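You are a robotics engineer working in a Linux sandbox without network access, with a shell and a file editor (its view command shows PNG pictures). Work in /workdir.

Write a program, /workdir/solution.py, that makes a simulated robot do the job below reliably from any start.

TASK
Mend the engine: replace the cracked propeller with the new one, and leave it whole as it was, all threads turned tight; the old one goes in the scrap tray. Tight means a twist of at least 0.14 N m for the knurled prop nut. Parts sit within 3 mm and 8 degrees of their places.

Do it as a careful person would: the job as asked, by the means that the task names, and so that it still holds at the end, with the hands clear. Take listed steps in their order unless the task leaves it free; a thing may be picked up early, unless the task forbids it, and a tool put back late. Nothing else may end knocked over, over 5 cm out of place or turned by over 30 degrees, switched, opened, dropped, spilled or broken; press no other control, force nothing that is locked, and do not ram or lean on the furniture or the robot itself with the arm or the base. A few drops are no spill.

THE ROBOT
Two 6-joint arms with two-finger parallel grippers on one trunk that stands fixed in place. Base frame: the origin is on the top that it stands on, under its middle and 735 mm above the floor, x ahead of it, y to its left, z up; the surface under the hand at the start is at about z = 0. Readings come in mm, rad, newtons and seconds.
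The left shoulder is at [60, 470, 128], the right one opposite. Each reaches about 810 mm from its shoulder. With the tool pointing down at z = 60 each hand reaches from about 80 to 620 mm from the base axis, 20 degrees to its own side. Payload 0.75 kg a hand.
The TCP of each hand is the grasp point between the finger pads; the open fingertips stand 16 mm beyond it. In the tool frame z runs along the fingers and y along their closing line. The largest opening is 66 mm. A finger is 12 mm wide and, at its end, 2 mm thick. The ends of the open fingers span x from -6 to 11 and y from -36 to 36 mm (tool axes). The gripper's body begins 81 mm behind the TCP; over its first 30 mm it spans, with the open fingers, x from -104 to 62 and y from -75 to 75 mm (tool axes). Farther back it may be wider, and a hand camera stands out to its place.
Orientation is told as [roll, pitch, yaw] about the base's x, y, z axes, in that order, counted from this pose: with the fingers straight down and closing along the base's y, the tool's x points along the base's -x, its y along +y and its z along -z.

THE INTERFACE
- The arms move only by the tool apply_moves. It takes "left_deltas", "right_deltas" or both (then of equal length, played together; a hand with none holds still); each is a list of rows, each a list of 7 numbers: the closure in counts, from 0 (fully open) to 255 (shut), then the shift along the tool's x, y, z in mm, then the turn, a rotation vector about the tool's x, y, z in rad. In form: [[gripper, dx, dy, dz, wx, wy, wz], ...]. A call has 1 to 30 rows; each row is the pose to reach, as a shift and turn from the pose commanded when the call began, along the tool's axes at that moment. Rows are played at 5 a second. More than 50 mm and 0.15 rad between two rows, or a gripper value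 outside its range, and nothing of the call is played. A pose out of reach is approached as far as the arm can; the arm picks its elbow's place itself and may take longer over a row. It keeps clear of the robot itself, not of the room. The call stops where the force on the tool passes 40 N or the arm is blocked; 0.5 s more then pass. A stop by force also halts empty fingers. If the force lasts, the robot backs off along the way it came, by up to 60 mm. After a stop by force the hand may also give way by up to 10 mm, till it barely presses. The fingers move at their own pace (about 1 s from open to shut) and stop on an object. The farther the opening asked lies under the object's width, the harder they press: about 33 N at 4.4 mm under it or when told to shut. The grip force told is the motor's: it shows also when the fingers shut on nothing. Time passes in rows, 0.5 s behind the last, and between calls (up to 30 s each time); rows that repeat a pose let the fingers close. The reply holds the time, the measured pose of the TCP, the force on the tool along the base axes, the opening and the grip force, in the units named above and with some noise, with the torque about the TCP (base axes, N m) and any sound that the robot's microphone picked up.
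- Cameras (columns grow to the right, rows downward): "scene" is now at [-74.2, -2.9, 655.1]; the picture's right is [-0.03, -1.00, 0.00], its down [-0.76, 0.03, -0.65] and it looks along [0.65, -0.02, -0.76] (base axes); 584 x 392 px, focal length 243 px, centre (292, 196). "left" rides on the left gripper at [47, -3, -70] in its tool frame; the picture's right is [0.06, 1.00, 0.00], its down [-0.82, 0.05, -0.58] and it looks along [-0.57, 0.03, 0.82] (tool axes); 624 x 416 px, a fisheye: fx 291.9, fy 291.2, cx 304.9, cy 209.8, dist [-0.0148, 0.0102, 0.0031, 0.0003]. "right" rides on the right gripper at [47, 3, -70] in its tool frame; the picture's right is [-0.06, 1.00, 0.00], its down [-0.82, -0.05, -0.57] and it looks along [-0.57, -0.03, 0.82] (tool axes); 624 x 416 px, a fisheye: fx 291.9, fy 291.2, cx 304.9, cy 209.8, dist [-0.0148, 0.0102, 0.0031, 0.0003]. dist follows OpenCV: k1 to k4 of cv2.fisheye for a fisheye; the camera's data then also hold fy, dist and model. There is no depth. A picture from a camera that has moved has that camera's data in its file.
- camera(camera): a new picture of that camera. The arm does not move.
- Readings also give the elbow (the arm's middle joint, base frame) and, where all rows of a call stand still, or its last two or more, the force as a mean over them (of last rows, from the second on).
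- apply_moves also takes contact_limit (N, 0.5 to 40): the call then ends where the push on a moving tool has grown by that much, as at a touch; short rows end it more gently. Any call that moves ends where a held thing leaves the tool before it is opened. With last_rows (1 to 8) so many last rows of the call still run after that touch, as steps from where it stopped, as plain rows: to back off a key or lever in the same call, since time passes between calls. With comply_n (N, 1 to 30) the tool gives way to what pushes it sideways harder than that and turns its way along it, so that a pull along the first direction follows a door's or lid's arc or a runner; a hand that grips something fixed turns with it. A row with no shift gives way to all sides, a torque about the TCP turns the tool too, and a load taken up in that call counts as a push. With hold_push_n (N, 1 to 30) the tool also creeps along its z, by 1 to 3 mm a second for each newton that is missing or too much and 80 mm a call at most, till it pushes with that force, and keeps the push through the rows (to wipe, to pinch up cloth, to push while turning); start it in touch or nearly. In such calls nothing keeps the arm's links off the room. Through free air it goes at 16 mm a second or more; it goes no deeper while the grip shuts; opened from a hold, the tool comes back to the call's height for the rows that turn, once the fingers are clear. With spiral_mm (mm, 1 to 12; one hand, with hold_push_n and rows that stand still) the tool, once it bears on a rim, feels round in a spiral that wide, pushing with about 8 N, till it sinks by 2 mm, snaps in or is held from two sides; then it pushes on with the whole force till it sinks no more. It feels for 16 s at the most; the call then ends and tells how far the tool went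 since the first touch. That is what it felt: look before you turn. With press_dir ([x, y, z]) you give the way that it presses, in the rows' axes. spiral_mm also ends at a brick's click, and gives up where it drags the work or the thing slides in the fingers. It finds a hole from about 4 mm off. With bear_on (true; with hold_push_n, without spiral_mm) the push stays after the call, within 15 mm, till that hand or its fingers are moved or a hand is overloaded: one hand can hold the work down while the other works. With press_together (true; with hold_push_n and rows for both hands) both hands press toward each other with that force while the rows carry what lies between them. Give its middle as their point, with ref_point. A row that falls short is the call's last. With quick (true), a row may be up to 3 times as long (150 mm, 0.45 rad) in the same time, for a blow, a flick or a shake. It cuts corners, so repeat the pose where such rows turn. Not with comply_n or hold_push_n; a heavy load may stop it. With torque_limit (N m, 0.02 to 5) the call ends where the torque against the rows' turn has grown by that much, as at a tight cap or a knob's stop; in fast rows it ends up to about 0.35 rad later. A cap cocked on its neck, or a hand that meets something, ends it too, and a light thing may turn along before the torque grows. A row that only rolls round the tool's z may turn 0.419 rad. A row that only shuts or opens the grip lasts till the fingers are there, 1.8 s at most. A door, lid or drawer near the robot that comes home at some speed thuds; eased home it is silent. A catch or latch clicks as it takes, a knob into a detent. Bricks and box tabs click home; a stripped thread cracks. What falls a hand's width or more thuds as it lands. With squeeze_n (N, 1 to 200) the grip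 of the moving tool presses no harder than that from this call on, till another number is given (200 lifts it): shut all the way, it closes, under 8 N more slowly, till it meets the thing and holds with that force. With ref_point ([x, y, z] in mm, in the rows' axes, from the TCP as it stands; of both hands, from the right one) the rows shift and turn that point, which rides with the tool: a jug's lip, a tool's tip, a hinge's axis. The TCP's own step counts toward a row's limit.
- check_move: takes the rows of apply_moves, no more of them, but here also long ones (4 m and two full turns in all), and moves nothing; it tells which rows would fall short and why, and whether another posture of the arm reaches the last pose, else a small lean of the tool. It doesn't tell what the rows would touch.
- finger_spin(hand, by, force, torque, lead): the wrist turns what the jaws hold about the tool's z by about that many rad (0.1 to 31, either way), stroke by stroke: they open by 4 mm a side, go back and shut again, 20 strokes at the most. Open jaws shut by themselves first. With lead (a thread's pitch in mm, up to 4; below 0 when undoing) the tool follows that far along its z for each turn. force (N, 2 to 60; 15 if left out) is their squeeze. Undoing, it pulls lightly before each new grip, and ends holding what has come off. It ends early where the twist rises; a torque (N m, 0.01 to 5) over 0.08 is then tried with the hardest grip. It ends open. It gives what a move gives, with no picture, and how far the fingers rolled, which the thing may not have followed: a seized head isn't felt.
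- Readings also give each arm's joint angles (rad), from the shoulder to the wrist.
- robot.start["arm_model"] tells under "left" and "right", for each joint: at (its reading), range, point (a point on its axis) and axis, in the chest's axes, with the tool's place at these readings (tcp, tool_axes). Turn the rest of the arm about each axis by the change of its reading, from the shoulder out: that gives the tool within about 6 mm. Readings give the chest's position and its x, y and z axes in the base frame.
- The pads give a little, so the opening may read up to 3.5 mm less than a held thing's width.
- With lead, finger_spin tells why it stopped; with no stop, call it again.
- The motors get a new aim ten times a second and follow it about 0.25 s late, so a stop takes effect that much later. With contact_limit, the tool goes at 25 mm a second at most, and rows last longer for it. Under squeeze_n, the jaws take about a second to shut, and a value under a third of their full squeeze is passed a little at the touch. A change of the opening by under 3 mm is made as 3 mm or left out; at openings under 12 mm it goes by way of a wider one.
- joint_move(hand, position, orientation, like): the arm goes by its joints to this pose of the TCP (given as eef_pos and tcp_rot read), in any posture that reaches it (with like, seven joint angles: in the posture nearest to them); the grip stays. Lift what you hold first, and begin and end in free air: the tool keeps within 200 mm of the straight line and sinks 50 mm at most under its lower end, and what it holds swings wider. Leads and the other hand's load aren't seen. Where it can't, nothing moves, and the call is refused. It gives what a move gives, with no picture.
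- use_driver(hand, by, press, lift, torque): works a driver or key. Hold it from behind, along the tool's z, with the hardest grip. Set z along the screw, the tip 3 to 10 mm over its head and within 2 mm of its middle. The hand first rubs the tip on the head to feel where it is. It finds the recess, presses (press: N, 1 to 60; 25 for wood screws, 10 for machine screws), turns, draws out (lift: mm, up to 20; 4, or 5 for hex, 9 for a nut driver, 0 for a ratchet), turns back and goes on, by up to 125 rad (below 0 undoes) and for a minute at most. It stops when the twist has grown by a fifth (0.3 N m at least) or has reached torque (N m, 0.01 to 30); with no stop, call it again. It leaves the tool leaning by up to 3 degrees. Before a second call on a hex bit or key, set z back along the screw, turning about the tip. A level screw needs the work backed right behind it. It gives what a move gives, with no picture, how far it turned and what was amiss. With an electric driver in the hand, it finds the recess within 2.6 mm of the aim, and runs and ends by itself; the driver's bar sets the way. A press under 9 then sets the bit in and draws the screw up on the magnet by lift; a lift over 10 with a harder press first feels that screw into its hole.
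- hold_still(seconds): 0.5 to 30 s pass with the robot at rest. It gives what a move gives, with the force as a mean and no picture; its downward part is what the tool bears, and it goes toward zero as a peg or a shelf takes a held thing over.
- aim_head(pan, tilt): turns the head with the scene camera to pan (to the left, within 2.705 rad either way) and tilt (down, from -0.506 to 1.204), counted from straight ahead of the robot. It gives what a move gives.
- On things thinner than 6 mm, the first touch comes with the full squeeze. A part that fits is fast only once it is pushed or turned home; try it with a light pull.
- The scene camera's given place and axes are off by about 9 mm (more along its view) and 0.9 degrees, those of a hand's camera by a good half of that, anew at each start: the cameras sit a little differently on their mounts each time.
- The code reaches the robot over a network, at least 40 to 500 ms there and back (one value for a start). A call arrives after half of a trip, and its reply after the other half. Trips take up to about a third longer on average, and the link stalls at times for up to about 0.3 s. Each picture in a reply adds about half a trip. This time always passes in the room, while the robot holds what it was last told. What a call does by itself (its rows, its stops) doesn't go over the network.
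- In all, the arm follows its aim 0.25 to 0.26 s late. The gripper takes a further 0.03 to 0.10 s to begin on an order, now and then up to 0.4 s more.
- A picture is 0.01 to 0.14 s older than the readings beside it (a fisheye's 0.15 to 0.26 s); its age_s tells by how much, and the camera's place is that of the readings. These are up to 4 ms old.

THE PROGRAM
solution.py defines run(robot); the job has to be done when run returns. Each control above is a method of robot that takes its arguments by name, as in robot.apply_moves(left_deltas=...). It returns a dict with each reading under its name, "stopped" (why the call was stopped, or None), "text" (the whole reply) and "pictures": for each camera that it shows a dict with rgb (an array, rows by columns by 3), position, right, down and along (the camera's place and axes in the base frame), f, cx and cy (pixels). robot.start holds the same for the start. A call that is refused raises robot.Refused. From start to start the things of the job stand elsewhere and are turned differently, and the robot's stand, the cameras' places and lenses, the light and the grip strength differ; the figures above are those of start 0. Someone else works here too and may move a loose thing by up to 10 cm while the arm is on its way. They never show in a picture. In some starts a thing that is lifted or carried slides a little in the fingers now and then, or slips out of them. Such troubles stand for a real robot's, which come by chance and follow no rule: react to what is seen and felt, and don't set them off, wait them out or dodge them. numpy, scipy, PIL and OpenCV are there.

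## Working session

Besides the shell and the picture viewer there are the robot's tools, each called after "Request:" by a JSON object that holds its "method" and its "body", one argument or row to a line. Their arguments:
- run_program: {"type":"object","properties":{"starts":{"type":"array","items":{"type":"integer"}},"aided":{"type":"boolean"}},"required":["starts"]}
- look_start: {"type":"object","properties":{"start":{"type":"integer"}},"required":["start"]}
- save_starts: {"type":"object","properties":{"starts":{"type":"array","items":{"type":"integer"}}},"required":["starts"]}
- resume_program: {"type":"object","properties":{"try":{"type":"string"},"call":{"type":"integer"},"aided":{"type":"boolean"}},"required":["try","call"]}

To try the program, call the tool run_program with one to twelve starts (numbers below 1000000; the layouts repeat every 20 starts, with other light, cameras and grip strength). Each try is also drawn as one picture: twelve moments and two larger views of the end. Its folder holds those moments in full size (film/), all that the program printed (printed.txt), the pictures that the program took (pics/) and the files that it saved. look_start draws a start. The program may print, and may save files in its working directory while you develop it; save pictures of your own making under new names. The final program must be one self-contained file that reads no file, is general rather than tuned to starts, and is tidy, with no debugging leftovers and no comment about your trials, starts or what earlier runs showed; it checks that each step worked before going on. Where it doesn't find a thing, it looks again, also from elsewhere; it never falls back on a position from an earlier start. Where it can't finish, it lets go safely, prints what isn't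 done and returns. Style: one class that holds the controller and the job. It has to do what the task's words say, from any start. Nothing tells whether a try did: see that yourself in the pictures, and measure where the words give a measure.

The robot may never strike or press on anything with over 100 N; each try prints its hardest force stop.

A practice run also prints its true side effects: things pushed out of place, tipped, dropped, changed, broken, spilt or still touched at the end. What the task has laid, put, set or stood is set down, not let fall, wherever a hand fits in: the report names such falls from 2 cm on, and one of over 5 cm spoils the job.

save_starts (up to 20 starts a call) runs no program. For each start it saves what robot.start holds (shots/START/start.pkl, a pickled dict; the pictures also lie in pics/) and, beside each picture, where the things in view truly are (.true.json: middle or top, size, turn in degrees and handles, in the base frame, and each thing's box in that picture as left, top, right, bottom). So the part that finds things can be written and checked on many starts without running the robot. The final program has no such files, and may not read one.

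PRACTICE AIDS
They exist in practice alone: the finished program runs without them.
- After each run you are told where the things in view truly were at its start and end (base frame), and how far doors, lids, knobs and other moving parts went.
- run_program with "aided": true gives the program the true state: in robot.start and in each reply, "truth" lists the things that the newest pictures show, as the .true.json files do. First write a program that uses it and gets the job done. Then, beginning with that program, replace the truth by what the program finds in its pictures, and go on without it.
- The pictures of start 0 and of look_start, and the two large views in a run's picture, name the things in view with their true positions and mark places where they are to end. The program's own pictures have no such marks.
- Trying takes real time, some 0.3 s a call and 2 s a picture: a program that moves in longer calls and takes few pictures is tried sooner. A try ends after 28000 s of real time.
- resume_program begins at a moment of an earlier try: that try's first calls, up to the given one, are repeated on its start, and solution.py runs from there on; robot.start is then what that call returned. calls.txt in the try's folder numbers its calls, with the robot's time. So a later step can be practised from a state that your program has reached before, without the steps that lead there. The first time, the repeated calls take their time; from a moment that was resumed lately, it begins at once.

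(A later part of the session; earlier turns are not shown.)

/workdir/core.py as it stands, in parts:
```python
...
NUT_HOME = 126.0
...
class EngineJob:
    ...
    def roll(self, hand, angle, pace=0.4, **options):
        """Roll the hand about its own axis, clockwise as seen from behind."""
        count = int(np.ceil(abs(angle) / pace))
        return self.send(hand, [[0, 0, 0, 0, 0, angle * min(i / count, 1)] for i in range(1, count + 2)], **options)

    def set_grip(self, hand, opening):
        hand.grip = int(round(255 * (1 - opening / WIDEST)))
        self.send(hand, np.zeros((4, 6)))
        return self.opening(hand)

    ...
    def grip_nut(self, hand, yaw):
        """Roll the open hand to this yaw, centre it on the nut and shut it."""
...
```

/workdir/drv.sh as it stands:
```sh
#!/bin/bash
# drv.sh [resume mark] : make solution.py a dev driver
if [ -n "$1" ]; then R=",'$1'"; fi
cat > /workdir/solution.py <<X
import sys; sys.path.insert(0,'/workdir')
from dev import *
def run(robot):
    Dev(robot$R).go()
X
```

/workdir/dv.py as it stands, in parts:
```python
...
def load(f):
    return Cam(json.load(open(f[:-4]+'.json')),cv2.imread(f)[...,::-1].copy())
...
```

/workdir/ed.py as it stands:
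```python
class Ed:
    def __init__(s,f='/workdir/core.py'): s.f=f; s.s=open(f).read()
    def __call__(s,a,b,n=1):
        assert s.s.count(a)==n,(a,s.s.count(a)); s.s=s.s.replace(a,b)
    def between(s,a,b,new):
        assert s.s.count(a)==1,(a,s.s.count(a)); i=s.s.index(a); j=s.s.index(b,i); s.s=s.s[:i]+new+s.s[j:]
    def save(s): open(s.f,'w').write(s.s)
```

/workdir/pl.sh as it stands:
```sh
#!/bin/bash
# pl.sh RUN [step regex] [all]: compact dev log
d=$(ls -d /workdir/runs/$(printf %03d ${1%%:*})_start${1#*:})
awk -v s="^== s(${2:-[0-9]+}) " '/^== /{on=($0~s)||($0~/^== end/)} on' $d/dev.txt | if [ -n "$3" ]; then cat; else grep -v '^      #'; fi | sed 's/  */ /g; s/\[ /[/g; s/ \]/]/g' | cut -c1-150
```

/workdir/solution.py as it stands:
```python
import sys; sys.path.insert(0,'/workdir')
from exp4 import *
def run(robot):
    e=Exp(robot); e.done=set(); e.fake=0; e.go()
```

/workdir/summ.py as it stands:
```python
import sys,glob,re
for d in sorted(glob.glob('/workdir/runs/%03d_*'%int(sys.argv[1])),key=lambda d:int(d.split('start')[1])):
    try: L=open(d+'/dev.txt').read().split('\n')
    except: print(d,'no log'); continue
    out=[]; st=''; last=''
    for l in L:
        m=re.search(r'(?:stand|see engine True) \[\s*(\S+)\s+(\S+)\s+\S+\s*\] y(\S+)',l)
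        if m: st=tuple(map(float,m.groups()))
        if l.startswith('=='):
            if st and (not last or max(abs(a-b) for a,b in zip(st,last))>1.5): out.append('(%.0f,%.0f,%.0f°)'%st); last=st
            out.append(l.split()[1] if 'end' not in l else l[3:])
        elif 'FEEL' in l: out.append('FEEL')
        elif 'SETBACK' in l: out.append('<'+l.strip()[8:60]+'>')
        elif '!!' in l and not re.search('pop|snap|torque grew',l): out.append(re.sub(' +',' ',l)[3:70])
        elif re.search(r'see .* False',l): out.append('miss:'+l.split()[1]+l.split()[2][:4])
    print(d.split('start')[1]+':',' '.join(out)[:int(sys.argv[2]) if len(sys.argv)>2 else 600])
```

```bash
cd /workdir && python3 - <<'E'
import pickle,glob,re,numpy as np,collections
C=collections.Counter(); rows=[]
for d in sorted(glob.glob('runs/0[2-4]*')):
    try: T=open(d+'/dev.txt').read(); L=pickle.load(open(d+'/log.pkl','rb'))
    except: continue
    m={t.strip():int(b) for a,b,t in re.findall(r'== s(\d+) #(\d+) t\d+(.*)',T)}; idx=sorted(m.values())+[10**6]
    out=''
    for t in ('take the nut off','put the nut on'):
        if t not in m: continue
        a=m[t]; b=min(i for i in idx if i>a)
        ops=[o['right_opening'] for n,k,x,o in L if a<n<=b and k=='apply_moves' and 'right_deltas' in x and x['right_deltas'][0][0]==255 and o['right_eef_pos'][2]>180]
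        if ops:
            C[t,ops[0]>22]+=1
            if ops[0]>22 or min(ops)<20: out+=' %s %s'%(t[:3],ops[:4])
    a=m.get('take the nut off')
    if a:
        g=[o['right_opening'] for n,k,x,o in L if a<n<a+110 and k=='apply_moves' and 'right_deltas' in x and x['right_deltas'][0][0]==255 and abs(x['right_deltas'][-1][6])>0.2]
        if g and int(d[5:8])>=37: print(d[5:],'strokes',g)
    if out: rows.append(d[5:]+out)
print(C); print('\n'.join(rows))
E
```

```text
038_start302 strokes [22.0, 21.2, 22.7, 22.7, 22.7, 22.7, 22.7, 22.3, 22.3, 22.3, 21.2]
038_start305 strokes [22.1, 21.3, 22.7, 22.7, 22.7, 22.7, 22.7, 22.4, 22.4, 22.4, 21.3, 21.3, 21.3, 21.3]
038_start306 strokes [22.0, 21.2, 22.7, 22.7, 22.7, 22.7, 22.7, 22.7, 22.7, 22.3]
044_start214 strokes [22.6, 21.1, 22.7, 22.7, 22.7, 22.7, 22.7, 22.7, 22.7, 22.6, 22.6, 22.6, 22.6]
044_start215 strokes [22.4, 21.3, 22.8, 22.8, 22.8, 22.8, 22.8, 22.4, 22.4, 22.4, 22.4, 22.0, 21.3, 21.3]
044_start216 strokes [22.9, 22.9, 21.2, 21.2, 21.2, 21.2, 21.2, 21.2, 21.2, 21.2, 21.2]
Counter({('take the nut off', True): 60, ('put the nut on', True): 53, ('put the nut on', False): 4})
021_start0 tak [22.9, 22.9]
022_start1 tak [22.8, 22.8] put [22.8, 22.8, 22.8, 22.8]
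022_start2 tak [22.8, 22.8]
022_start3 tak [22.9, 22.9] put [22.6, 22.6, 22.6, 22.6]
022_start4 tak [22.8, 22.8] put [22.8, 22.6, 22.6, 22.6]
023_start10 tak [22.8, 22.8] put [22.8, 22.8, 22.8, 22.8]
023_start11 tak [22.7, 22.7] put [22.7, 22.7, 22.7, 22.7]
023_start12 tak [22.9, 22.9] put [22.9, 22.9, 22.9, 22.9]
023_start13 tak [22.9, 22.9] put [22.9, 22.9, 22.9, 22.9]
023_start14 tak [22.8, 22.8] put [22.8, 22.8, 22.8, 22.8]
023_start15 tak [22.8, 22.8] put [22.8, 22.8, 22.8, 22.8]
023_start16 tak [22.7, 22.7] put [22.7, 22.7, 22.7, 22.7]
023_start5 tak [22.7, 22.7] put [22.7, 22.7, 22.7, 22.7]
023_start6 tak [22.9, 22.9] put [22.9, 22.9, 22.9, 22.9]
023_start7 tak [22.8, 22.8] put [22.8, 22.8, 22.8, 22.8]
023_start8 tak [22.8, 22.8] put [22.8, 22.8, 22.8, 22.8]
023_start9 tak [22.8, 22.8] put [22.8, 22.8, 22.8, 22.8]
024_start17 tak [22.8, 22.8] put [22.8, 22.8, 22.8, 22.8]
024_start18 tak [22.7, 22.7] put [22.4, 22.4, 22.4, 22.4]
024_start19 tak [22.8, 22.8] put [22.8, 22.8, 22.8, 22.8]
024_start20 tak [22.8, 22.8] put [22.6, 22.6, 22.6, 22.6]
024_start21 tak [22.9, 22.9] put [22.9, 22.9, 22.9]
024_start22 tak [22.9, 22.9] put [22.9, 22.9, 22.9, 22.9]
024_start23 tak [22.9, 22.9]
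024_start24 tak [22.9, 22.9] put [22.9, 22.9, 22.9, 22.9]
024_start26 tak [22.9, 22.9] put [22.9, 22.6, 22.6, 22.6]
024_start27 tak [22.8, 22.8] put [22.8, 22.8, 22.8, 22.8]
024_start30 tak [22.7, 22.7] put [22.7, 22.7, 22.7, 22.7]
024_start36 tak [22.7, 22.7] put [22.7, 22.7, 22.7, 22.7]
028_start103 tak [22.9, 22.9] put [22.9, 22.9, 22.9, 22.9]
028_start117 tak [22.7, 22.7] put [22.7, 22.7, 22.7, 22.7]
028_start122 tak [22.7, 22.7] put [22.7, 22.7, 22.7, 22.7]
028_start131 tak [22.7, 22.7] put [22.7, 22.7, 22.7, 22.7]
028_start132 tak [22.8, 22.8] put [22.8, 22.8, 22.8, 22.8]
028_start135 tak [22.8, 22.8] put [22.8, 22.8, 22.8, 22.8]
028_start136 tak [22.8, 22.8] put [22.8, 22.8, 22.8, 22.8]
028_start138 tak [22.9, 22.9] put [22.9, 22.9, 22.9, 22.9]
028_start140 tak [22.7, 22.7] put [22.7, 22.7, 22.7, 22.7]
028_start149 tak [22.8, 22.8] put [22.8, 22.8, 22.8, 22.8]
028_start152 tak [22.8, 22.8] put [22.4, 22.4, 22.4, 22.4]
028_start156 tak [22.7, 22.7] put [22.7, 22.7, 22.7, 22.7]
034_start202 tak [22.9, 22.9] put [22.9, 22.9, 22.9, 22.9]
034_start203 tak [22.8, 22.7] put [22.7, 22.7, 22.7, 22.7]
034_start204 tak [22.7, 22.7] put [22.7, 22.7, 22.7, 22.7]
034_start205 tak [22.7, 22.7] put [22.6, 22.6, 22.6, 22.6]
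034_start206 tak [22.6, 22.6] put [22.6, 22.6, 22.6, 22.6]
034_start207 tak [22.8, 22.8] put [22.8, 22.8, 22.8, 22.8]
034_start208 tak [22.8, 22.8] put [22.8, 22.8, 22.8, 22.8]
034_start209 tak [22.6, 22.6] put [22.6, 22.6, 22.6, 22.6]
034_start210 tak [22.8, 22.8] put [22.8, 22.8, 22.8, 22.8]
034_start211 tak [22.7, 22.7] put [22.7, 22.7, 22.7, 22.7]
034_start212 tak [22.8, 22.8] put [22.8, 22.8, 22.8, 22.8]
034_start213 tak [22.9, 22.9] put [22.9, 22.9, 22.9, 22.9]
036_start112 tak [22.8, 22.8]
038_start302 tak [22.7, 22.7] put [22.7, 22.7, 22.7, 22.7]
038_start305 tak [22.7, 22.7] put [22.7, 22.7, 22.7, 22.7]
038_start306 tak [22.3, 21.2]
044_start214 tak [22.2, 22.2]
044_start215 tak [22.8, 22.8] put [22.8, 22.8, 22.8, 22.8]
044_start216 tak [22.9, 22.9]
```

```bash
cd /workdir && python3 - <<'E'
from ed import Ed
rep=Ed()
rep('''# Heights above the table, and the way the hands work over the engine.
''','''# Heights above the table.
''')
rep('''TRANSIT_Z = 200.0
LEAN = 0.52
STROKE = 1.25 * np.pi
TIGHT = 0.23
''','''TRANSIT_Z = 200.0

LEAN = 0.52          # rad by which a hand leans where it cannot work upright
FLAT = np.pi / 4     # rad from one flat of the nut's knurl to the next
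STROKE = 5 * FLAT    # whole flats, so that the fingers come back onto flats
TIGHT = 0.23         # N m beyond the wrist's friction; the job asks for 0.14
''')
rep('''        self.grip_nut(hand, np.pi / 2)
        before = self.stand.pose
''','''        self.grip_nut(hand, np.pi / 2 - FLAT / 2)
        before = self.stand.pose
''')
rep('''            self.roll(hand, -0.5, 0.03)
''','''            self.roll(hand, 0.25 - FLAT, 0.03)
''')
rep('''                self.roll(hand, -1.0, 0.04)
''','''                self.roll(hand, -FLAT, 0.03)
''')
rep('''            strokes = at_end = 0
            while at_end < 3 and strokes < 16:
                self.grip_nut(hand, np.pi / 2 - STROKE / 2)
                self.roll(hand, -STROKE)
                self.set_grip(hand, nut.wide)
                strokes, at_end = strokes + 1, at_end + (nut.pose[0][2] > nut.seat - 1)
            self.roll(hand, STROKE / 2)
''','''            at_end = 0
            for _ in range(17):
                self.grip_nut(hand, np.pi / 2 - STROKE / 2)
                at_end += nut.pose[0][2] > nut.seat - 1
                self.roll(hand, -STROKE if at_end < 4 else -STROKE / 2)
                self.set_grip(hand, nut.wide)
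                if at_end == 4:
                    break
''')
rep('''        for _ in range(20):
            self.grip_nut(hand, np.pi / 2 + STROKE / 2)
            nearly = self.nut.pose[0][2] < NUT_HOME + 2
            stopped = self.roll(hand, STROKE, 0.15 if nearly else 0.3, torque_limit=0.1)
''','''        for back in [0] + [STROKE / 2] * 20:
            self.grip_nut(hand, np.pi / 2 + back)
            nearly = self.nut.pose[0][2] < NUT_HOME + 2
            stopped = self.roll(hand, back + STROKE / 2, 0.15 if nearly else 0.3, torque_limit=0.1)
''')
rep.save()
E
python3 -c "
import numpy as np; print(int(np.ceil(np.pi/4/0.03))+1)"; ./drv.sh
cat > ops.py <<'E'
import pickle,glob,re,sys
for d in sorted(glob.glob('runs/%03d_*'%int(sys.argv[1]))):
    T=open(d+'/dev.txt').read(); L=pickle.load(open(d+'/log.pkl','rb'))
    m={int(a):int(b) for a,b in re.findall(r'== s(\d+) #(\d+)',T)}
    out=d[-3:]
    for s in (2,7,8):
        if s+1 not in m: continue
        g=[];p=0
        for n,k,x,o in L:
            if m[s]<n<=m[s+1] and 'right_deltas' in x:
                c=x['right_deltas'][0][0]
                if c==255 and p!=255: g.append('%.1f'%(o['right_opening']-20))
                p=c
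        out+=' | '+' '.join(g)
    tw=[o['right_ft_torque'][2] for n,k,x,o in L if 9 in m and m[8]<n<=m[9] and 'right_deltas' in x and abs(x['right_deltas'][-1][6]-0.05)<1e-6]
    print(out,tw)
E
```

```text
28
```

Request:
{"method": "run_program", "body": {
  "starts": [217,218,219,220,221,222,223,224,225,226,227,216],
  "aided": true
}}

```text
start 217: the program ran to its end; ended at 1039 s after 796 calls; force stops 0; side effects: none; picture: runs/045_start217/film.png
truly, at the start (base frame, mm): engine stand middle [328.0, -70.0, 77.0], turned -90.0 degrees; new propeller middle [440.0, -290.0, 26.0], turned -90.0 degrees; spinner cone middle [330.0, -70.0, 140.0], turned -90.0 degrees; cracked propeller middle [330.0, -70.0, 115.0], turned -90.0 degrees; scrap tray top [460.0, 135.0, 16.0], turned -90.0 degrees; teal project board middle [370.0, -70.0, 14.0], turned -90.0 degrees; scrap tray middle [460.0, 135.0, 23.0], turned -90.0 degrees; engine leaflet middle [634.0, -71.0, 133.0], turned -90.0 degrees
truly, at the end (base frame, mm): engine stand middle [323.0, -76.0, 77.0], turned -90.0 degrees; new propeller middle [326.0, -76.0, 115.0], turned -90.0 degrees; spinner cone middle [325.0, -76.0, 140.0], turned -90.0 degrees; cracked propeller middle [460.0, 133.0, 22.0], turned -90.0 degrees; scrap tray top [460.0, 135.0, 16.0], turned -90.0 degrees; scrap tray middle [460.0, 135.0, 23.0], turned -90.0 degrees; teal project board middle [370.0, -70.0, 14.0], turned -90.0 degrees; engine leaflet middle [634.0, -71.0, 133.0], turned -90.0 degrees
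The engine is mended.

start 218: the program ran to its end; ended at 1167 s after 864 calls; force stops 0; side effects: none; picture: runs/045_start218/film.png
truly, at the start (base frame, mm): engine stand middle [328.0, -20.0, 77.0], turned -90.0 degrees; new propeller middle [440.0, -240.0, 26.0], turned -90.0 degrees; spinner cone middle [330.0, -20.0, 140.0], turned -90.0 degrees; cracked propeller middle [330.0, -20.0, 115.0], turned -90.0 degrees; scrap tray top [460.0, 185.0, 16.0], turned -90.0 degrees; teal project board middle [370.0, -20.0, 14.0], turned -90.0 degrees; scrap tray middle [460.0, 185.0, 23.0], turned -90.0 degrees; engine leaflet middle [643.0, -20.0, 133.0], turned -90.0 degrees
truly, at the end (base frame, mm): engine stand middle [329.0, -21.0, 77.0], turned -92.0 degrees; new propeller middle [331.0, -21.0, 115.0], turned -91.0 degrees; spinner cone middle [331.0, -21.0, 140.0], turned -92.0 degrees; cracked propeller middle [459.0, 185.0, 22.0], turned -89.0 degrees; scrap tray top [454.0, 187.0, 16.0], turned -90.0 degrees; scrap tray middle [454.0, 187.0, 23.0], turned -90.0 degrees; teal project board middle [370.0, -20.0, 14.0], turned -90.0 degrees; engine leaflet middle [643.0, -20.0, 133.0], turned -90.0 degrees
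The engine is mended.

start 219: the program ran to its end; ended at 1128 s after 799 calls; force stops 0; side effects: none; picture: runs/045_start219/film.png
truly, at the start (base frame, mm): engine stand middle [328.0, -20.0, 77.0], turned -90.0 degrees; new propeller middle [440.0, -240.0, 26.0], turned -90.0 degrees; spinner cone middle [330.0, -20.0, 140.0], turned -90.0 degrees; cracked propeller middle [330.0, -20.0, 115.0], turned -90.0 degrees; scrap tray top [460.0, 185.0, 16.0], turned -90.0 degrees; teal project board middle [370.0, -20.0, 14.0], turned -90.0 degrees; scrap tray middle [460.0, 185.0, 23.0], turned -90.0 degrees; engine leaflet middle [643.0, -20.0, 133.0], turned -90.0 degrees
truly, at the end (base frame, mm): engine stand middle [325.0, -23.0, 77.0], turned -90.0 degrees; new propeller middle [327.0, -23.0, 115.0], turned -90.0 degrees; spinner cone middle [327.0, -23.0, 140.0], turned 91.0 degrees; cracked propeller middle [458.0, 184.0, 22.0], turned -90.0 degrees; scrap tray top [458.0, 186.0, 16.0], turned -90.0 degrees; scrap tray middle [458.0, 186.0, 23.0], turned -90.0 degrees; teal project board middle [370.0, -20.0, 14.0], turned -90.0 degrees; engine leaflet middle [643.0, -20.0, 133.0], turned -90.0 degrees
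The engine is mended.

start 220: the program ran to its end; ended at 1216 s after 809 calls; force stops 0; side effects: none; picture: runs/045_start220/film.png
truly, at the start (base frame, mm): engine stand middle [327.0, -10.0, 77.0], turned -89.0 degrees; new propeller middle [442.0, -229.0, 26.0], turned -89.0 degrees; spinner cone middle [329.0, -10.0, 140.0], turned -89.0 degrees; cracked propeller middle [329.0, -10.0, 115.0], turned -89.0 degrees; scrap tray top [457.0, 196.0, 16.0], turned -89.0 degrees; scrap tray middle [457.0, 196.0, 23.0], turned -89.0 degrees; teal project board middle [369.0, -10.0, 14.0], turned -89.0 degrees; engine leaflet middle [646.0, -109.0, 133.0], turned -90.0 degrees
truly, at the end (base frame, mm): engine stand middle [325.0, -16.0, 77.0], turned -92.0 degrees; new propeller middle [327.0, -16.0, 115.0], turned -92.0 degrees; spinner cone middle [327.0, -16.0, 140.0], turned -93.0 degrees; cracked propeller middle [457.0, 195.0, 22.0], turned -88.0 degrees; scrap tray top [457.0, 196.0, 16.0], turned -89.0 degrees; scrap tray middle [457.0, 196.0, 23.0], turned -89.0 degrees; teal project board middle [369.0, -10.0, 14.0], turned -89.0 degrees; engine leaflet middle [646.0, -109.0, 133.0], turned -90.0 degrees; drone prop middle [296.0, 709.0, 219.0], turned -7.0 degrees
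The engine is mended.

start 221: the program ran to its end; ended at 1807 s after 1272 calls; force stops 1, the hardest at 40 N; side effects: en cone is still touched; picture: runs/045_start221/film.png
truly, at the start (base frame, mm): engine stand middle [328.0, -20.0, 77.0], turned -90.0 degrees; new propeller middle [440.0, -240.0, 26.0], turned -90.0 degrees; spinner cone middle [330.0, -20.0, 140.0], turned -90.0 degrees; cracked propeller middle [330.0, -20.0, 115.0], turned -90.0 degrees; scrap tray top [460.0, 185.0, 16.0], turned -90.0 degrees; scrap tray middle [460.0, 185.0, 23.0], turned -90.0 degrees; teal project board middle [370.0, -20.0, 14.0], turned -90.0 degrees; engine leaflet middle [641.0, -49.0, 133.0], turned -89.0 degrees
truly, at the end (base frame, mm): engine stand middle [326.0, -22.0, 77.0], turned -89.0 degrees; new propeller middle [328.0, -22.0, 115.0], turned -89.0 degrees; prop washer middle [329.0, -21.0, 124.0], turned -111.0 degrees; knurled prop nut middle [328.0, -22.0, 133.0], turned -114.0 degrees; spinner cone middle [301.0, -308.0, 46.0], turned -93.0 degrees; cracked propeller middle [458.0, 186.0, 22.0], turned -89.0 degrees; scrap tray top [456.0, 187.0, 16.0], turned -90.0 degrees; scrap tray middle [456.0, 187.0, 23.0], turned -90.0 degrees; teal project board middle [371.0, -19.0, 14.0], turned -90.0 degrees; engine leaflet middle [641.0, -49.0, 133.0], turned -89.0 degrees
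Trying again: the right arm was stopped: stopped in row 2 (right hand): the force on the tool passed its limit at 40 N (the readings are from after the stop); the commanded pose is now the measured one
Trying again: the cone does not snap on
Trying again: the right hand does not follow
Trying again: the right hand does not follow
Trying again: the right hand does not follow
Trying again: the right hand does not follow
Trying again: the right hand does not follow
Trying again: the right hand does not follow
Stopped: too many setbacks. Not done: put the spinner cone on; take the hands away.
The right hand is not clear: the spinner cone slipped out of the fingers.

start 222: the program ran to its end; ended at 1174 s after 823 calls; force stops 0; side effects: none; picture: runs/045_start222/film.png
truly, at the start (base frame, mm): engine stand middle [328.0, -70.0, 77.0], turned -90.0 degrees; new propeller middle [440.0, -290.0, 26.0], turned -90.0 degrees; spinner cone middle [330.0, -70.0, 140.0], turned -90.0 degrees; cracked propeller middle [330.0, -70.0, 115.0], turned -90.0 degrees; scrap tray top [460.0, 135.0, 16.0], turned -90.0 degrees; teal project board middle [370.0, -70.0, 14.0], turned -90.0 degrees; scrap tray middle [460.0, 135.0, 23.0], turned -90.0 degrees; engine leaflet middle [644.0, -190.0, 133.0], turned -89.0 degrees
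truly, at the end (base frame, mm): engine stand middle [326.0, -75.0, 77.0], turned -90.0 degrees; new propeller middle [328.0, -75.0, 115.0], turned -90.0 degrees; spinner cone middle [328.0, -75.0, 140.0], turned -90.0 degrees; cracked propeller middle [460.0, 137.0, 22.0], turned -90.0 degrees; scrap tray top [460.0, 136.0, 16.0], turned -91.0 degrees; scrap tray middle [460.0, 136.0, 23.0], turned -91.0 degrees; teal project board middle [370.0, -70.0, 14.0], turned -90.0 degrees; engine leaflet middle [644.0, -190.0, 133.0], turned -89.0 degrees
The engine is mended.

start 223: the program ran to its end; ended at 1099 s after 831 calls; force stops 0; side effects: none; picture: runs/045_start223/film.png
truly, at the start (base frame, mm): engine stand middle [332.0, -56.0, 77.0], turned -89.0 degrees; new propeller middle [448.0, -274.0, 26.0], turned -89.0 degrees; spinner cone middle [334.0, -56.0, 140.0], turned -89.0 degrees; cracked propeller middle [334.0, -56.0, 115.0], turned -89.0 degrees; scrap tray top [460.0, 151.0, 16.0], turned -89.0 degrees; teal project board middle [374.0, -55.0, 14.0], turned -89.0 degrees; scrap tray middle [460.0, 151.0, 23.0], turned -89.0 degrees; engine leaflet middle [643.0, -70.0, 133.0], turned -90.0 degrees
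truly, at the end (base frame, mm): engine stand middle [329.0, -63.0, 77.0], turned -91.0 degrees; new propeller middle [331.0, -63.0, 115.0], turned -90.0 degrees; spinner cone middle [331.0, -63.0, 140.0], turned -92.0 degrees; cracked propeller middle [458.0, 151.0, 22.0], turned -89.0 degrees; scrap tray top [455.0, 153.0, 16.0], turned -89.0 degrees; scrap tray middle [455.0, 153.0, 23.0], turned -89.0 degrees; teal project board middle [374.0, -55.0, 14.0], turned -89.0 degrees; engine leaflet middle [643.0, -70.0, 133.0], turned -90.0 degrees
The engine is mended.

start 224: the program ran to its end; ended at 1118 s after 762 calls; force stops 0; side effects: none; picture: runs/045_start224/film.png
truly, at the start (base frame, mm): engine stand middle [328.0, -20.0, 77.0], turned -90.0 degrees; new propeller middle [440.0, -240.0, 26.0], turned -90.0 degrees; spinner cone middle [330.0, -20.0, 140.0], turned -90.0 degrees; cracked propeller middle [330.0, -20.0, 115.0], turned -90.0 degrees; scrap tray top [460.0, 185.0, 16.0], turned -90.0 degrees; teal project board middle [370.0, -20.0, 14.0], turned -90.0 degrees; scrap tray middle [460.0, 185.0, 23.0], turned -90.0 degrees; engine leaflet middle [643.0, -20.0, 133.0], turned -90.0 degrees
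truly, at the end (base frame, mm): engine stand middle [326.0, -22.0, 77.0], turned -90.0 degrees; new propeller middle [329.0, -22.0, 115.0], turned -90.0 degrees; spinner cone middle [328.0, -22.0, 140.0], turned -90.0 degrees; cracked propeller middle [458.0, 185.0, 22.0], turned -89.0 degrees; scrap tray top [456.0, 186.0, 16.0], turned -90.0 degrees; scrap tray middle [456.0, 186.0, 23.0], turned -90.0 degrees; teal project board middle [370.0, -20.0, 14.0], turned -90.0 degrees; engine leaflet middle [643.0, -20.0, 133.0], turned -90.0 degrees
The engine is mended.

start 225: the program ran to its end; ended at 1169 s after 769 calls; force stops 0; side effects: none; picture: runs/045_start225/film.png
truly, at the start (base frame, mm): engine stand middle [328.0, -20.0, 77.0], turned -90.0 degrees; new propeller middle [440.0, -240.0, 26.0], turned -90.0 degrees; spinner cone middle [330.0, -20.0, 140.0], turned -90.0 degrees; cracked propeller middle [330.0, -20.0, 115.0], turned -90.0 degrees; scrap tray top [460.0, 185.0, 16.0], turned -90.0 degrees; scrap tray middle [460.0, 185.0, 23.0], turned -90.0 degrees; teal project board middle [370.0, -20.0, 14.0], turned -90.0 degrees; engine leaflet middle [639.0, -38.0, 133.0], turned -91.0 degrees
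truly, at the end (base frame, mm): engine stand middle [325.0, -26.0, 77.0], turned -92.0 degrees; new propeller middle [328.0, -27.0, 115.0], turned -92.0 degrees; spinner cone middle [327.0, -26.0, 140.0], turned -93.0 degrees; cracked propeller middle [459.0, 185.0, 22.0], turned -89.0 degrees; scrap tray top [457.0, 186.0, 16.0], turned -89.0 degrees; scrap tray middle [457.0, 186.0, 23.0], turned -89.0 degrees; teal project board middle [370.0, -20.0, 14.0], turned -90.0 degrees; engine leaflet middle [639.0, -38.0, 133.0], turned -91.0 degrees
The engine is mended.

start 226: the program ran to its end; ended at 1018 s after 793 calls; force stops 0; side effects: none; picture: runs/045_start226/film.png
truly, at the start (base frame, mm): engine stand middle [328.0, -20.0, 77.0], turned -90.0 degrees; new propeller middle [440.0, -240.0, 26.0], turned -90.0 degrees; spinner cone middle [330.0, -20.0, 140.0], turned -90.0 degrees; cracked propeller middle [330.0, -20.0, 115.0], turned -90.0 degrees; scrap tray top [460.0, 185.0, 16.0], turned -90.0 degrees; teal project board middle [370.0, -20.0, 14.0], turned -90.0 degrees; scrap tray middle [460.0, 185.0, 23.0], turned -90.0 degrees; engine leaflet middle [643.0, -20.0, 133.0], turned -90.0 degrees
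truly, at the end (base frame, mm): engine stand middle [324.0, -28.0, 77.0], turned -92.0 degrees; new propeller middle [326.0, -28.0, 115.0], turned -92.0 degrees; spinner cone middle [326.0, -28.0, 140.0], turned -93.0 degrees; cracked propeller middle [461.0, 185.0, 22.0], turned -90.0 degrees; scrap tray top [459.0, 185.0, 16.0], turned -90.0 degrees; scrap tray middle [459.0, 185.0, 23.0], turned -90.0 degrees; teal project board middle [370.0, -20.0, 14.0], turned -90.0 degrees; engine leaflet middle [643.0, -20.0, 133.0], turned -90.0 degrees
The engine is mended.

start 227: the program ran to its end; ended at 1107 s after 815 calls; force stops 0; side effects: none; picture: runs/045_start227/film.png
truly, at the start (base frame, mm): engine stand middle [328.0, -19.0, 77.0], turned -91.0 degrees; new propeller middle [437.0, -241.0, 26.0], turned -91.0 degrees; spinner cone middle [330.0, -19.0, 140.0], turned -91.0 degrees; cracked propeller middle [330.0, -19.0, 115.0], turned -91.0 degrees; scrap tray top [464.0, 184.0, 16.0], turned -91.0 degrees; teal project board middle [370.0, -20.0, 14.0], turned -91.0 degrees; scrap tray middle [464.0, 184.0, 23.0], turned -91.0 degrees; engine leaflet middle [643.0, -20.0, 133.0], turned -90.0 degrees
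truly, at the end (base frame, mm): engine stand middle [326.0, -25.0, 77.0], turned -93.0 degrees; new propeller middle [327.0, -26.0, 115.0], turned -93.0 degrees; spinner cone middle [328.0, -25.0, 140.0], turned -93.0 degrees; cracked propeller middle [463.0, 184.0, 22.0], turned -90.0 degrees; scrap tray top [461.0, 185.0, 16.0], turned -91.0 degrees; scrap tray middle [461.0, 185.0, 23.0], turned -91.0 degrees; teal project board middle [370.0, -20.0, 14.0], turned -91.0 degrees; engine leaflet middle [643.0, -20.0, 133.0], turned -90.0 degrees
The engine is mended.

start 216: the program ran to its end; ended at 1396 s after 814 calls; force stops 0; side effects: none; picture: runs/045_start216/film.png
truly, at the start (base frame, mm): engine stand middle [328.0, -20.0, 77.0], turned -90.0 degrees; new propeller middle [440.0, -240.0, 26.0], turned -90.0 degrees; spinner cone middle [330.0, -20.0, 140.0], turned -90.0 degrees; cracked propeller middle [330.0, -20.0, 115.0], turned -90.0 degrees; scrap tray top [460.0, 185.0, 16.0], turned -90.0 degrees; teal project board middle [370.0, -20.0, 14.0], turned -90.0 degrees; scrap tray middle [460.0, 185.0, 23.0], turned -90.0 degrees; engine leaflet middle [640.0, -28.0, 133.0], turned -92.0 degrees
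truly, at the end (base frame, mm): engine stand middle [323.0, -30.0, 77.0], turned -92.0 degrees; new propeller middle [325.0, -30.0, 115.0], turned -91.0 degrees; spinner cone middle [325.0, -30.0, 140.0], turned -94.0 degrees; cracked propeller middle [462.0, 187.0, 22.0], turned -91.0 degrees; scrap tray top [463.0, 186.0, 16.0], turned -90.0 degrees; scrap tray middle [463.0, 186.0, 23.0], turned -90.0 degrees; teal project board middle [370.0, -20.0, 14.0], turned -90.0 degrees; engine leaflet middle [640.0, -28.0, 133.0], turned -92.0 degrees
The engine is mended.
```

```bash
cd /workdir && python3 summ.py 45 300; python3 ops.py 45 | cut -c1-220; ./pl.sh 45:221 9 all | awk '/held/{c++} c>=1' | sed -n 1,150p | cut -c1-125
```

```text
216: s0 (-40,-3,-0°) s1 (-40,-1,0°) s2 (-42,-5,0°) s3 s4 s5 s6 s7 s8 (-45,-11,-2°) s9 s10 end #814 t1396 real 2094
217: s0 (-40,-3,0°) s1 (-40,-0,1°) s2 (-42,-3,1°) s3 s4 s5 s6 s7 miss:propnut s8 (-44,-7,-0°) s9 s10 end #796 t1038 real 1660
218: s0 (-40,-3,0°) s1 (-40,-1,0°) s2 s3 s4 s5 s6 s7 (-39,-0,-2°) s8 s9 miss:engineFals miss:engineFals miss:engineFals miss:engineFals miss:engineFals miss:engineFals miss:engineFals s10 end #864 t1167 real 1946
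219: s0 (-40,-3,-0°) s1 (-40,-1,0°) s2 (-42,-2,1°) s3 s4 s5 s6 s7 s8 s9 s10 end #799 t1128 real 1849
220: s0 (-40,-3,0°) s1 (-40,-0,0°) s2 (-40,-3,-2°) s3 s4 s5 s6 s7 s8 (-42,-5,-3°) s9 s10 end #809 t1216 real 2010
221: s0 (-40,-3,0°) s1 (-40,-1,-0°) s2 (-43,-4,1°) s3 s4 s5 s6 s7 s8 s9  #791 stopped in row 2 (right hand): the force on the tool passed i <the right arm was stopped: stopped in row 2 (right h>  #792 None ['stops so far: 1, the hardest at 40 N']  #793 None ['stops so far: 1, the hardest at 40 N']  #794 
222: s0 (-40,-2,-0°) s1 (-40,-0,1°) s2 (-42,-3,0°) s3 s4 s5 s6 s7 s8 (-42,-6,-0°) s9 s10 end #823 t1174 real 1837
223: s0 (-40,-2,0°) s1 (-40,-1,-0°) s2 s3 (-41,-2,0°) s4 s5 s6 s7 s8 (-44,-8,-2°) s9 s10 end #831 t1099 real 1703
224: s0 (-40,-3,-0°) s1 (-40,-1,0°) s2 s3 s4 s5 s6 s7 s8 (-42,-3,-0°) s9 s10 end #762 t1118 real 1746
225: s0 (-40,-2,-0°) s1 s2 (-40,-0,-0°) s3 s4 s5 s6 s7 s8 (-43,-7,-3°) s9 s10 end #769 t1168 real 1838
226: s0 (-40,-2,-0°) s1 (-40,-1,0°) s2 s3 s4 s5 s6 s7 s8 (-44,-8,-2°) s9 s10 end #793 t1018 real 1668
227: s0 (-40,-2,0°) s1 (-40,-0,1°) s2 s3 s4 s5 s6 s7 FEEL s8 (-42,-7,-2°) s9 s10 end #815 t1107 real 1765
216 | 1.2 1.2 1.2 1.2 1.2 1.2 1.2 1.2 1.2 1.2 1.2 1.2 1.2 1.2 1.2 | 1.2 | 1.2 1.2 1.2 1.2 1.2 1.2 1.2 1.2 1.2 1.2 1.2 [0.19, 0.26, 0.23, 0.31]
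217 | 1.2 1.2 1.2 1.2 1.2 1.2 1.2 1.2 1.2 1.2 1.2 1.2 1.2 1.2 1.2 | 1.2 | 1.2 1.2 1.2 1.2 1.2 1.2 1.2 1.2 1.2 1.2 1.2 [0.21, 0.22, 0.25, 0.27, 0.31]
218 | 1.2 1.2 1.2 1.2 1.2 1.2 1.2 1.2 1.2 1.2 1.2 1.2 1.2 1.2 1.2 | 1.2 | 1.2 1.2 1.2 1.2 1.2 1.2 1.2 1.2 1.4 1.2 1.2 [0.22, 0.24, 0.25, 0.31, 0.31]
219 | 1.2 1.2 1.2 1.2 1.2 1.2 1.2 1.2 1.2 1.2 1.2 1.2 1.2 1.2 1.2 | 1.2 | 1.2 1.2 1.2 1.2 1.2 1.2 1.2 1.2 1.2 1.2 1.2 [0.12, 0.29, 0.29, 0.31]
220 | 1.2 1.2 1.2 1.2 1.2 1.2 1.2 1.2 1.2 1.2 1.2 1.2 1.2 1.2 | 1.2 | 1.2 1.2 1.2 1.2 1.2 1.2 1.2 1.2 1.2 1.2 1.2 [0.18, 0.17, 0.24, 0.25, 0.25, 0.3, 0.31]
221 | 1.2 1.2 1.2 1.2 1.2 1.2 1.2 1.2 1.2 1.2 1.2 1.2 1.2 1.2 1.2 | 1.2 | 1.2 1.2 1.2 1.2 1.2 1.2 1.2 1.2 1.2 1.2 1.2 [0.2, 0.28, 0.25, 0.26, 0.3, 0.34]
222 | 1.1 1.1 1.1 1.1 1.1 1.1 1.1 1.1 1.1 1.1 1.1 1.1 1.1 1.1 1.1 | 1.1 | 1.1 1.1 1.1 1.1 1.1 1.1 1.3 1.3 1.3 1.3 1.3 [0.19, 0.29, 0.27, 0.24, 0.42]
223 | 1.1 1.1 1.1 1.1 1.1 1.1 1.1 1.1 1.1 1.1 1.1 1.1 1.1 1.1 1.5 | 1.5 | 1.1 1.1 1.1 1.1 1.1 1.1 1.1 1.1 1.1 1.1 1.1 [0.17, 0.23, 0.25, 0.27, 0.25, 0.38]
224 | 1.1 1.1 1.1 1.1 1.1 1.1 1.1 1.1 1.1 1.1 1.1 1.1 1.1 1.1 1.1 | 1.1 | 1.1 1.1 1.1 1.1 1.1 1.1 1.1 1.3 1.3 1.3 1.4 1.3 [0.12, 0.27, 0.25, 0.3, 0.25, 0.42]
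225 | 1.2 1.2 1.2 1.2 1.2 1.2 1.2 1.2 1.2 1.2 1.2 1.2 1.2 1.2 1.2 | 1.2 | 1.2 1.2 1.2 1.2 1.2 1.2 1.2 1.2 1.2 1.2 1.2 [0.22, 0.22, 0.31, 0.28]
226 | 1.1 1.1 1.1 1.1 1.1 1.1 1.1 1.1 1.1 1.1 1.1 1.1 1.1 1.1 1.1 | 1.1 | 1.1 1.1 1.1 1.1 1.4 1.1 1.4 1.1 1.1 1.1 1.4 [0.22, 0.24, 0.28, 0.3]
227 | 1.1 1.1 1.1 1.1 1.1 1.1 1.1 1.1 1.1 1.1 1.1 1.1 1.1 1.1 1.1 | 1.1 | 1.1 1.1 1.1 1.1 1.1 1.1 1.1 1.1 1.3 1.1 1.1 [0.14, 0.2, 0.24, 0.26, 0.28, 0.32]
 held [0.7 0.6 23.3] world [-81. -278.8 26.6] y-0.6 tilt [0.2 1.9] 
 TRUE #738 spinner cone [-74. -282. 173. 2. 1.]
 #738 r [-75. -279.9 171.1] cz6 Fz -4.6 Tz 0.03 op 51.6 
 TRUE #739 spinner cone [-44. 18. 180. 3. 2.]
 #739 r [-44.1 21.1 179.3] cz-2 Fz 2.8 Tz -0.01 op 51.6 
 view72 #740 r sure True sur [-0.2 -0.5 -0.6] tool [-43.9 20.6 202.1]
 see engine True [-42.9 -4.4 12.] y0.3 
 TRUE #741 spinner cone [-40. -5. 169. 3. 1.]
 #741 r [-41.1 -3.8 167.4] cz9 Fz 3.4 Tz -0.02 op 51.6 
 TRUE #742 spinner cone [-40. -6. 164. 3. 1.]
 #742 r [-41.4 -3.7 161.9] cz9 Fz 4.7 Tz 0.0 op 51.6 
 TRUE #743 spinner cone [-42. -7. 161. 2. 2.]
 #743 r [-42.8 -4.5 158.7] cz9 Fz 2.4 Tz 0.05 op 51.6 
 TRUE #744 spinner cone [-42. -7. 157. 2. 2.]
 #744 r [-42.8 -4.5 155.3] cz9 Fz 2.1 Tz 0.0 op 51.6 
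 TRUE #745 spinner cone [-42. -7. 155. 2. 1.]
 #745 r [-43.1 -4.8 152.7] cz9 Fz 2.8 Tz 0.0 op 51.6 
 #746 r [-42.8 -4.1 152.2] cz8 Fz 2.3 Tz 0.01 op 51.6 
 TRUE #747 spinner cone [-42. -7. 151. 2. 1.]
 #747 r [-43.2 -4.7 148.8] cz9 Fz 2.6 Tz 0.01 op 54.1 
 TRUE #748 spinner cone [-42. -7. 149. 2. 1.]
 #748 r [-43. -4.5 147.] cz9 Fz 3.3 Tz 0.03 op 54.8 
 TRUE #749 spinner cone [-43. -7. 147. 2. 1.]
 #749 r [-43.4 -4.8 144.8] cz9 Fz 2.8 Tz 0.0 op 54.8 
 #750 r [-42.9 -4.2 144.9] cz7 Fz 2.5 Tz 0.01 op 54.8 
 TRUE #751 spinner cone [-42. -6. 144. 2. 2.]
 #751 r [-42.8 -4.4 142.4] cz7 Fz 2.5 Tz -0.01 op 54.8 
 lower True [-42.8 -4.4 142.4] goal [-42.9 -4.4 142.] drag 2.8
 view73 #752 r sure True sur [-0.1 -0.1 0.2] tool [-42.5 -4.4 165.9]
 held [2.1 -0. 21.2] world [-42.3 -5.9 144.6] y1.4 tilt [-0.4 -2.5] 
 TRUE #753 spinner cone [-42. -7. 146. 1. 1.]
 #753 r [-41.6 -7. 146.3] cz1 Fz -3.7 Tz 0.06 op 54.8 
 #754 r [-41.8 -5.9 144.4] cz-3 Fz -3.8 Tz 0.01 op 54.8 
 TRUE #755 spinner cone [-44. -4. 141. 1. 0.]
 #755 r [-43.8 -4.5 140.5] cz-4 Fz -2.7 Tz 0.0 op 54.8 
 TRUE #756 spinner cone [-43. -4. 138. 0. 0.]
 #756 r [-43.5 -4.3 138.3] cz-6 Fz 0.8 Tz -0.03 op 54.8 
 TRUE #757 spinner cone [-43. -4. 134. 0. 0.]
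 #757 r [-43.3 -4.5 133.9] cz-5 Fz 1.3 Tz -0.01 op 54.8 
 TRUE #758 spinner cone [-43. -3. 132. 0. 0.]
 #758 r [-43.1 -3.8 132.3] cz-6 Fz 3.2 Tz -0.02 op 54.8 
 TRUE #759 spinner cone [-43. -3. 129. 1. 1.]
 #759 r [-43.5 -3.9 128.9] cz-5 Fz 2.0 Tz -0.01 op 54.8 
 lower True [-43.5 -3.9 128.9] goal [-42.9 -4.4 128.] drag 2.5
 view74 #760 r sure True sur [0.1 -0.7 -0.6] tool [-43.4 -2.3 149.5]
 held [2.4 0.1 21.3] world [-43.4 -4.9 128.3] y0.4 tilt [0. 0.4] 
 TRUE #761 spinner cone [-43. -4. 126. 1. 1.]
 #761 r [-43.3 -5.6 125.5] cz-4 Fz 2.1 Tz -0.03 op 54.8 
 #762 r [-43.3 -5.3 124.6] cz-4 Fz -2.6 Tz 0.03 op 54.8 
 TRUE #763 spinner cone [-43. -3. 124. 1. 1.]
 #763 r [-43. -4.7 123.3] cz-3 Fz -2.0 Tz 0.05 op 54.8 
 TRUE #764 spinner cone [-42. -2. 121. 1. 1.]
 #764 r [-42.5 -3.1 120.5] cz-2 Fz 2.5 Tz 0.04 op 54.8 
 TRUE #765 spinner cone [-43. -2. 118. 1. 1.]
 #765 r [-42.9 -3.5 117.4] cz-1 Fz 3.2 Tz 0.0 op 54.8 
 TRUE #766 spinner cone [-43. -3. 113. 1. 1.]
 #766 r [-43.4 -4.8 112.6] cz2 Fz 0.9 Tz -0.01 op 54.8 
 TRUE #767 spinner cone [-44. -1. 111. 0. 1.]
 #767 r [-43.9 -3. 109.9] cz3 Fz 2.3 Tz -0.01 op 54.8 
 TRUE #768 spinner cone [-43. -2. 109. 0. 1.]
 #768 r [-43.8 -3.7 107.8] cz3 Fz 6.0 Tz -0.03 op 54.8 
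 #769 r [-43.8 -3.6 107.8] cz1 Fz 6.6 Tz -0.03 op 54.8 
 #770 r [-43.8 -3.7 107.9] cz-1 Fz 7.0 Tz -0.03 op 54.8 
 lower False [-43.8 -3.7 107.9] goal [-42.9 -4.4 103.] drag 2.5
 view75 #771 r sure True sur [0. 0.8 0.6] tool [-43.7 -0.4 129.7]
 held [3.8 -0.5 21.7] world [-43.2 -4.2 108.1] y-1.8 tilt [-0.9 3.2] 
 TRUE #772 spinner cone [-44. -1. 107. 1. 3.]
 #772 r [-43.2 -3.4 107.5] cz-4 Fz 8.3 Tz -0.12 op 54.8 
 #773 r [-43.5 -3.4 107.4] cz-7 Fz 10.9 Tz -0.11 op 54.8 
 #774 r [-43.3 -3.1 107.3] cz-10 Fz 10.3 Tz -0.14 op 54.8 
 #775 r [-42.9 -2.3 107.3] cz-13 Fz 12.9 Tz -0.12 op 54.8 
 #776 r [-42.9 -2.4 107.2] cz-16 Fz 11.0 Tz -0.11 op 54.8 
 #777 r [-43. -2.4 107.2] cz-19 Fz 15.5 Tz -0.13 op 54.8 
 #778 r [-42.9 -2.4 107.1] cz-21 Fz 13.4 Tz -0.12 op 54.8 
 TRUE #779 spinner cone [-43. 1. 105. 3. 4.]
 #779 r [-43. -2.3 106.2] cz-24 Fz 17.4 Tz -0.11 op 54.8 
 #780 r [-43. -2.3 105.9] cz-26 Fz 23.3 Tz -0.04 op 54.8 
 #781 r [-43. -2.3 105.8] cz-29 Fz 25.1 Tz 0.0 op 54.8 
 #782 r [-43.1 -2.2 105.8] cz-32 Fz 19.6 Tz 0.05 op 54.8 
 #783 r [-43.1 -2.1 105.5] cz-35 Fz 30.5 Tz 0.02 op 54.8 
 #784 r [-42.7 -1.9 104.8] cz-36 Fz 30.1 Tz 0.03 op 54.8 
 #785 r [-42.8 -1.8 101.2] cz-35 Fz 30.5 Tz -0.01 op 54.8 
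 #786 r [-42.8 -1.8 100.8] cz-36 Fz 22.5 Tz 0.03 op 54.8 
 #787 r [-42.8 -1.7 100.8] cz-39 Fz 28.0 Tz 0.0 op 54.8 
 #788 r [-42.8 -1.8 100.7] cz-42 Fz 27.9 Tz -0.03 op 54.8 
 #789 r [-42.9 -1.8 100.5] cz-45 Fz 29.4 Tz 0.04 op 54.8 
 #790 r [-42.9 -1.8 100.5] cz-48 Fz 30.3 Tz 0.0 op 54.8 
 TRUE #791 spinner cone [-43. 1. 107. 3. 4.]
 !! #791 stopped in row 2 (right hand): the force on the tool passed its limit at 40 N (the readings are from after the stop)
 #791 r [-42.7 -1.7 102.2] cz0 Fz -0.7 Tz 0.0 op 54.8 
 SETBACK the right arm was stopped: stopped in row 2 (right hand): the force on the tool passed its limit at 40 N (the readin
 TRUE #792 spinner cone [-43. 1. 111. 3. 4.]
 !! #792 None ['stops so far: 1, the hardest at 40 N']
 #792 r [-42.9 -2.1 106.6] cz1 Fz -2.7 Tz 0.01 op 54.8 
 TRUE #793 spinner cone [-43. 1. 115. 3. 4.]
 !! #793 None ['stops so far: 1, the hardest at 40 N']
 #793 r [-42.8 -1.8 110.7] cz2 Fz -1.5 Tz 0.02 op 54.8 
 TRUE #794 spinner cone [-44. 0. 118. 3. 5.]
 !! #794 None ['stops so far: 1, the hardest at 40 N']
 #794 r [-43.2 -2.3 113.8] cz4 Fz -2.4 Tz 0.01 op 54.8 
 TRUE #795 spinner cone [-44. 0. 122. 3. 5.]
 !! #795 None ['stops so far: 1, the hardest at 40 N']
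 #795 r [-43.5 -2.8 118.] cz4 Fz -4.3 Tz 0.04 op 54.8 
 TRUE #796 spinner cone [-43. 1. 131. 3. 4.]
 !! #796 None ['stops so far: 1, the hardest at 40 N']
 #796 r [-42.7 -1.5 126.5] cz1 Fz -3.3 Tz -0.03 op 54.8 
 TRUE #797 spinner cone [-43. 2. 137. 3. 4.]
 !! #797 None ['stops so far: 1, the hardest at 40 N']
 #797 r [-42.3 -0.8 132.6] cz-0 Fz -1.1 Tz 0.02 op 54.8 
 TRUE #798 spinner cone [-43. 1. 140. 3. 4.]
 !! #798 None ['stops so far: 1, the hardest at 40 N']
 #798 r [-42.7 -1.3 135.5] cz2 Fz -3.5 Tz -0.03 op 54.8 
 TRUE #799 spinner cone [-43. 1. 146. 3. 4.]
 !! #799 None ['stops so far: 1, the hardest at 40 N']
 #799 r [-42.9 -1.5 141.5] cz1 Fz -3.6 Tz -0.02 op 54.8 
 TRUE #800 spinner cone [-44. 0. 150. 3. 4.]
 !! #800 None ['stops so far: 1, the hardest at 40 N']
 #800 r [-43.3 -2. 145.7] cz2 Fz -3.9 Tz -0.03 op 54.8 
 TRUE #801 spinner cone [-44. 0. 184. 3. 4.]
 !! #801 None ['stops so far: 1, the hardest at 40 N']
 #801 r [-43.2 -2.2 179.8] cz-2 Fz -4.8 Tz 0.02 op 54.8 
 TRUE #802 spinner cone [-43. 23. 186. 2. 4.]
 !! #802 None ['stops so far: 1, the hardest at 40 N']
 #802 r [-42.6 20.7 181.7] cz-2 Fz -6.0 Tz -0.01 op 54.8 
 view76 #803 r sure True sur [0. -0.1 -0.2] tool [-43. 23.1 203.4]
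 see engine True [-42.7 -4.4 12.] y0.4 
 TRUE #804 spinner cone [-42. 0. 171. 2. 6.]
 !! #804 None ['stops so far: 1, the hardest at 40 N']
 #804 r [-43.1 -3.9 167.8] cz11 Fz 4.2 Tz 0.0 op 54.8 
 TRUE #805 spinner cone [-42. -1. 166. 2. 5.]
 !! #805 None ['stops so far: 1, the hardest at 40 N']
 #805 r [-42.5 -4. 162.6] cz10 Fz 4.0 Tz 0.01 op 54.8 
 TRUE #806 spinner cone [-43. -1. 162. 2. 5.]
 !! #806 None ['stops so far: 1, the hardest at 40 N']
 #806 r [-43. -4.8 157.6] cz11 Fz 2.4 Tz 0.0 op 54.8 
 TRUE #807 spinner cone [-42. -1. 160. 3. 5.]
 !! #807 None ['stops so far: 1, the hardest at 40 N']
 #807 r [-42.4 -3.9 155.3] cz10 Fz 3.1 Tz -0.02 op 54.8 
 TRUE #808 spinner cone [-43. -2. 157. 3. 5.]
 !! #808 None ['stops so far: 1, the hardest at 40 N']
 #808 r [-42.8 -4.7 153.2] cz10 Fz 3.1 Tz -0.01 op 54.8 
 TRUE #809 spinner cone [-43. -1. 155. 3. 5.]
 !! #809 None ['stops so far: 1, the hardest at 40 N']
 #809 r [-42.5 -4.3 150.9] cz10 Fz 2.2 Tz 0.06 op 54.8 
 !! #810 None ['stops so far: 1, the hardest at 40 N']
 #810 r [-42.2 -4.2 150.2] cz9 Fz 3.4 Tz 0.0 op 54.8 
 TRUE #811 spinner cone [-42. -1. 153. 3. 5.]
 !! #811 None ['stops so far: 1, the hardest at 40 N']
 #811 r [-42.4 -3.9 148.8] cz8 Fz 3.2 Tz -0.01 op 54.8 
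 TRUE #812 spinner cone [-43. -2. 149. 2. 5.]
```

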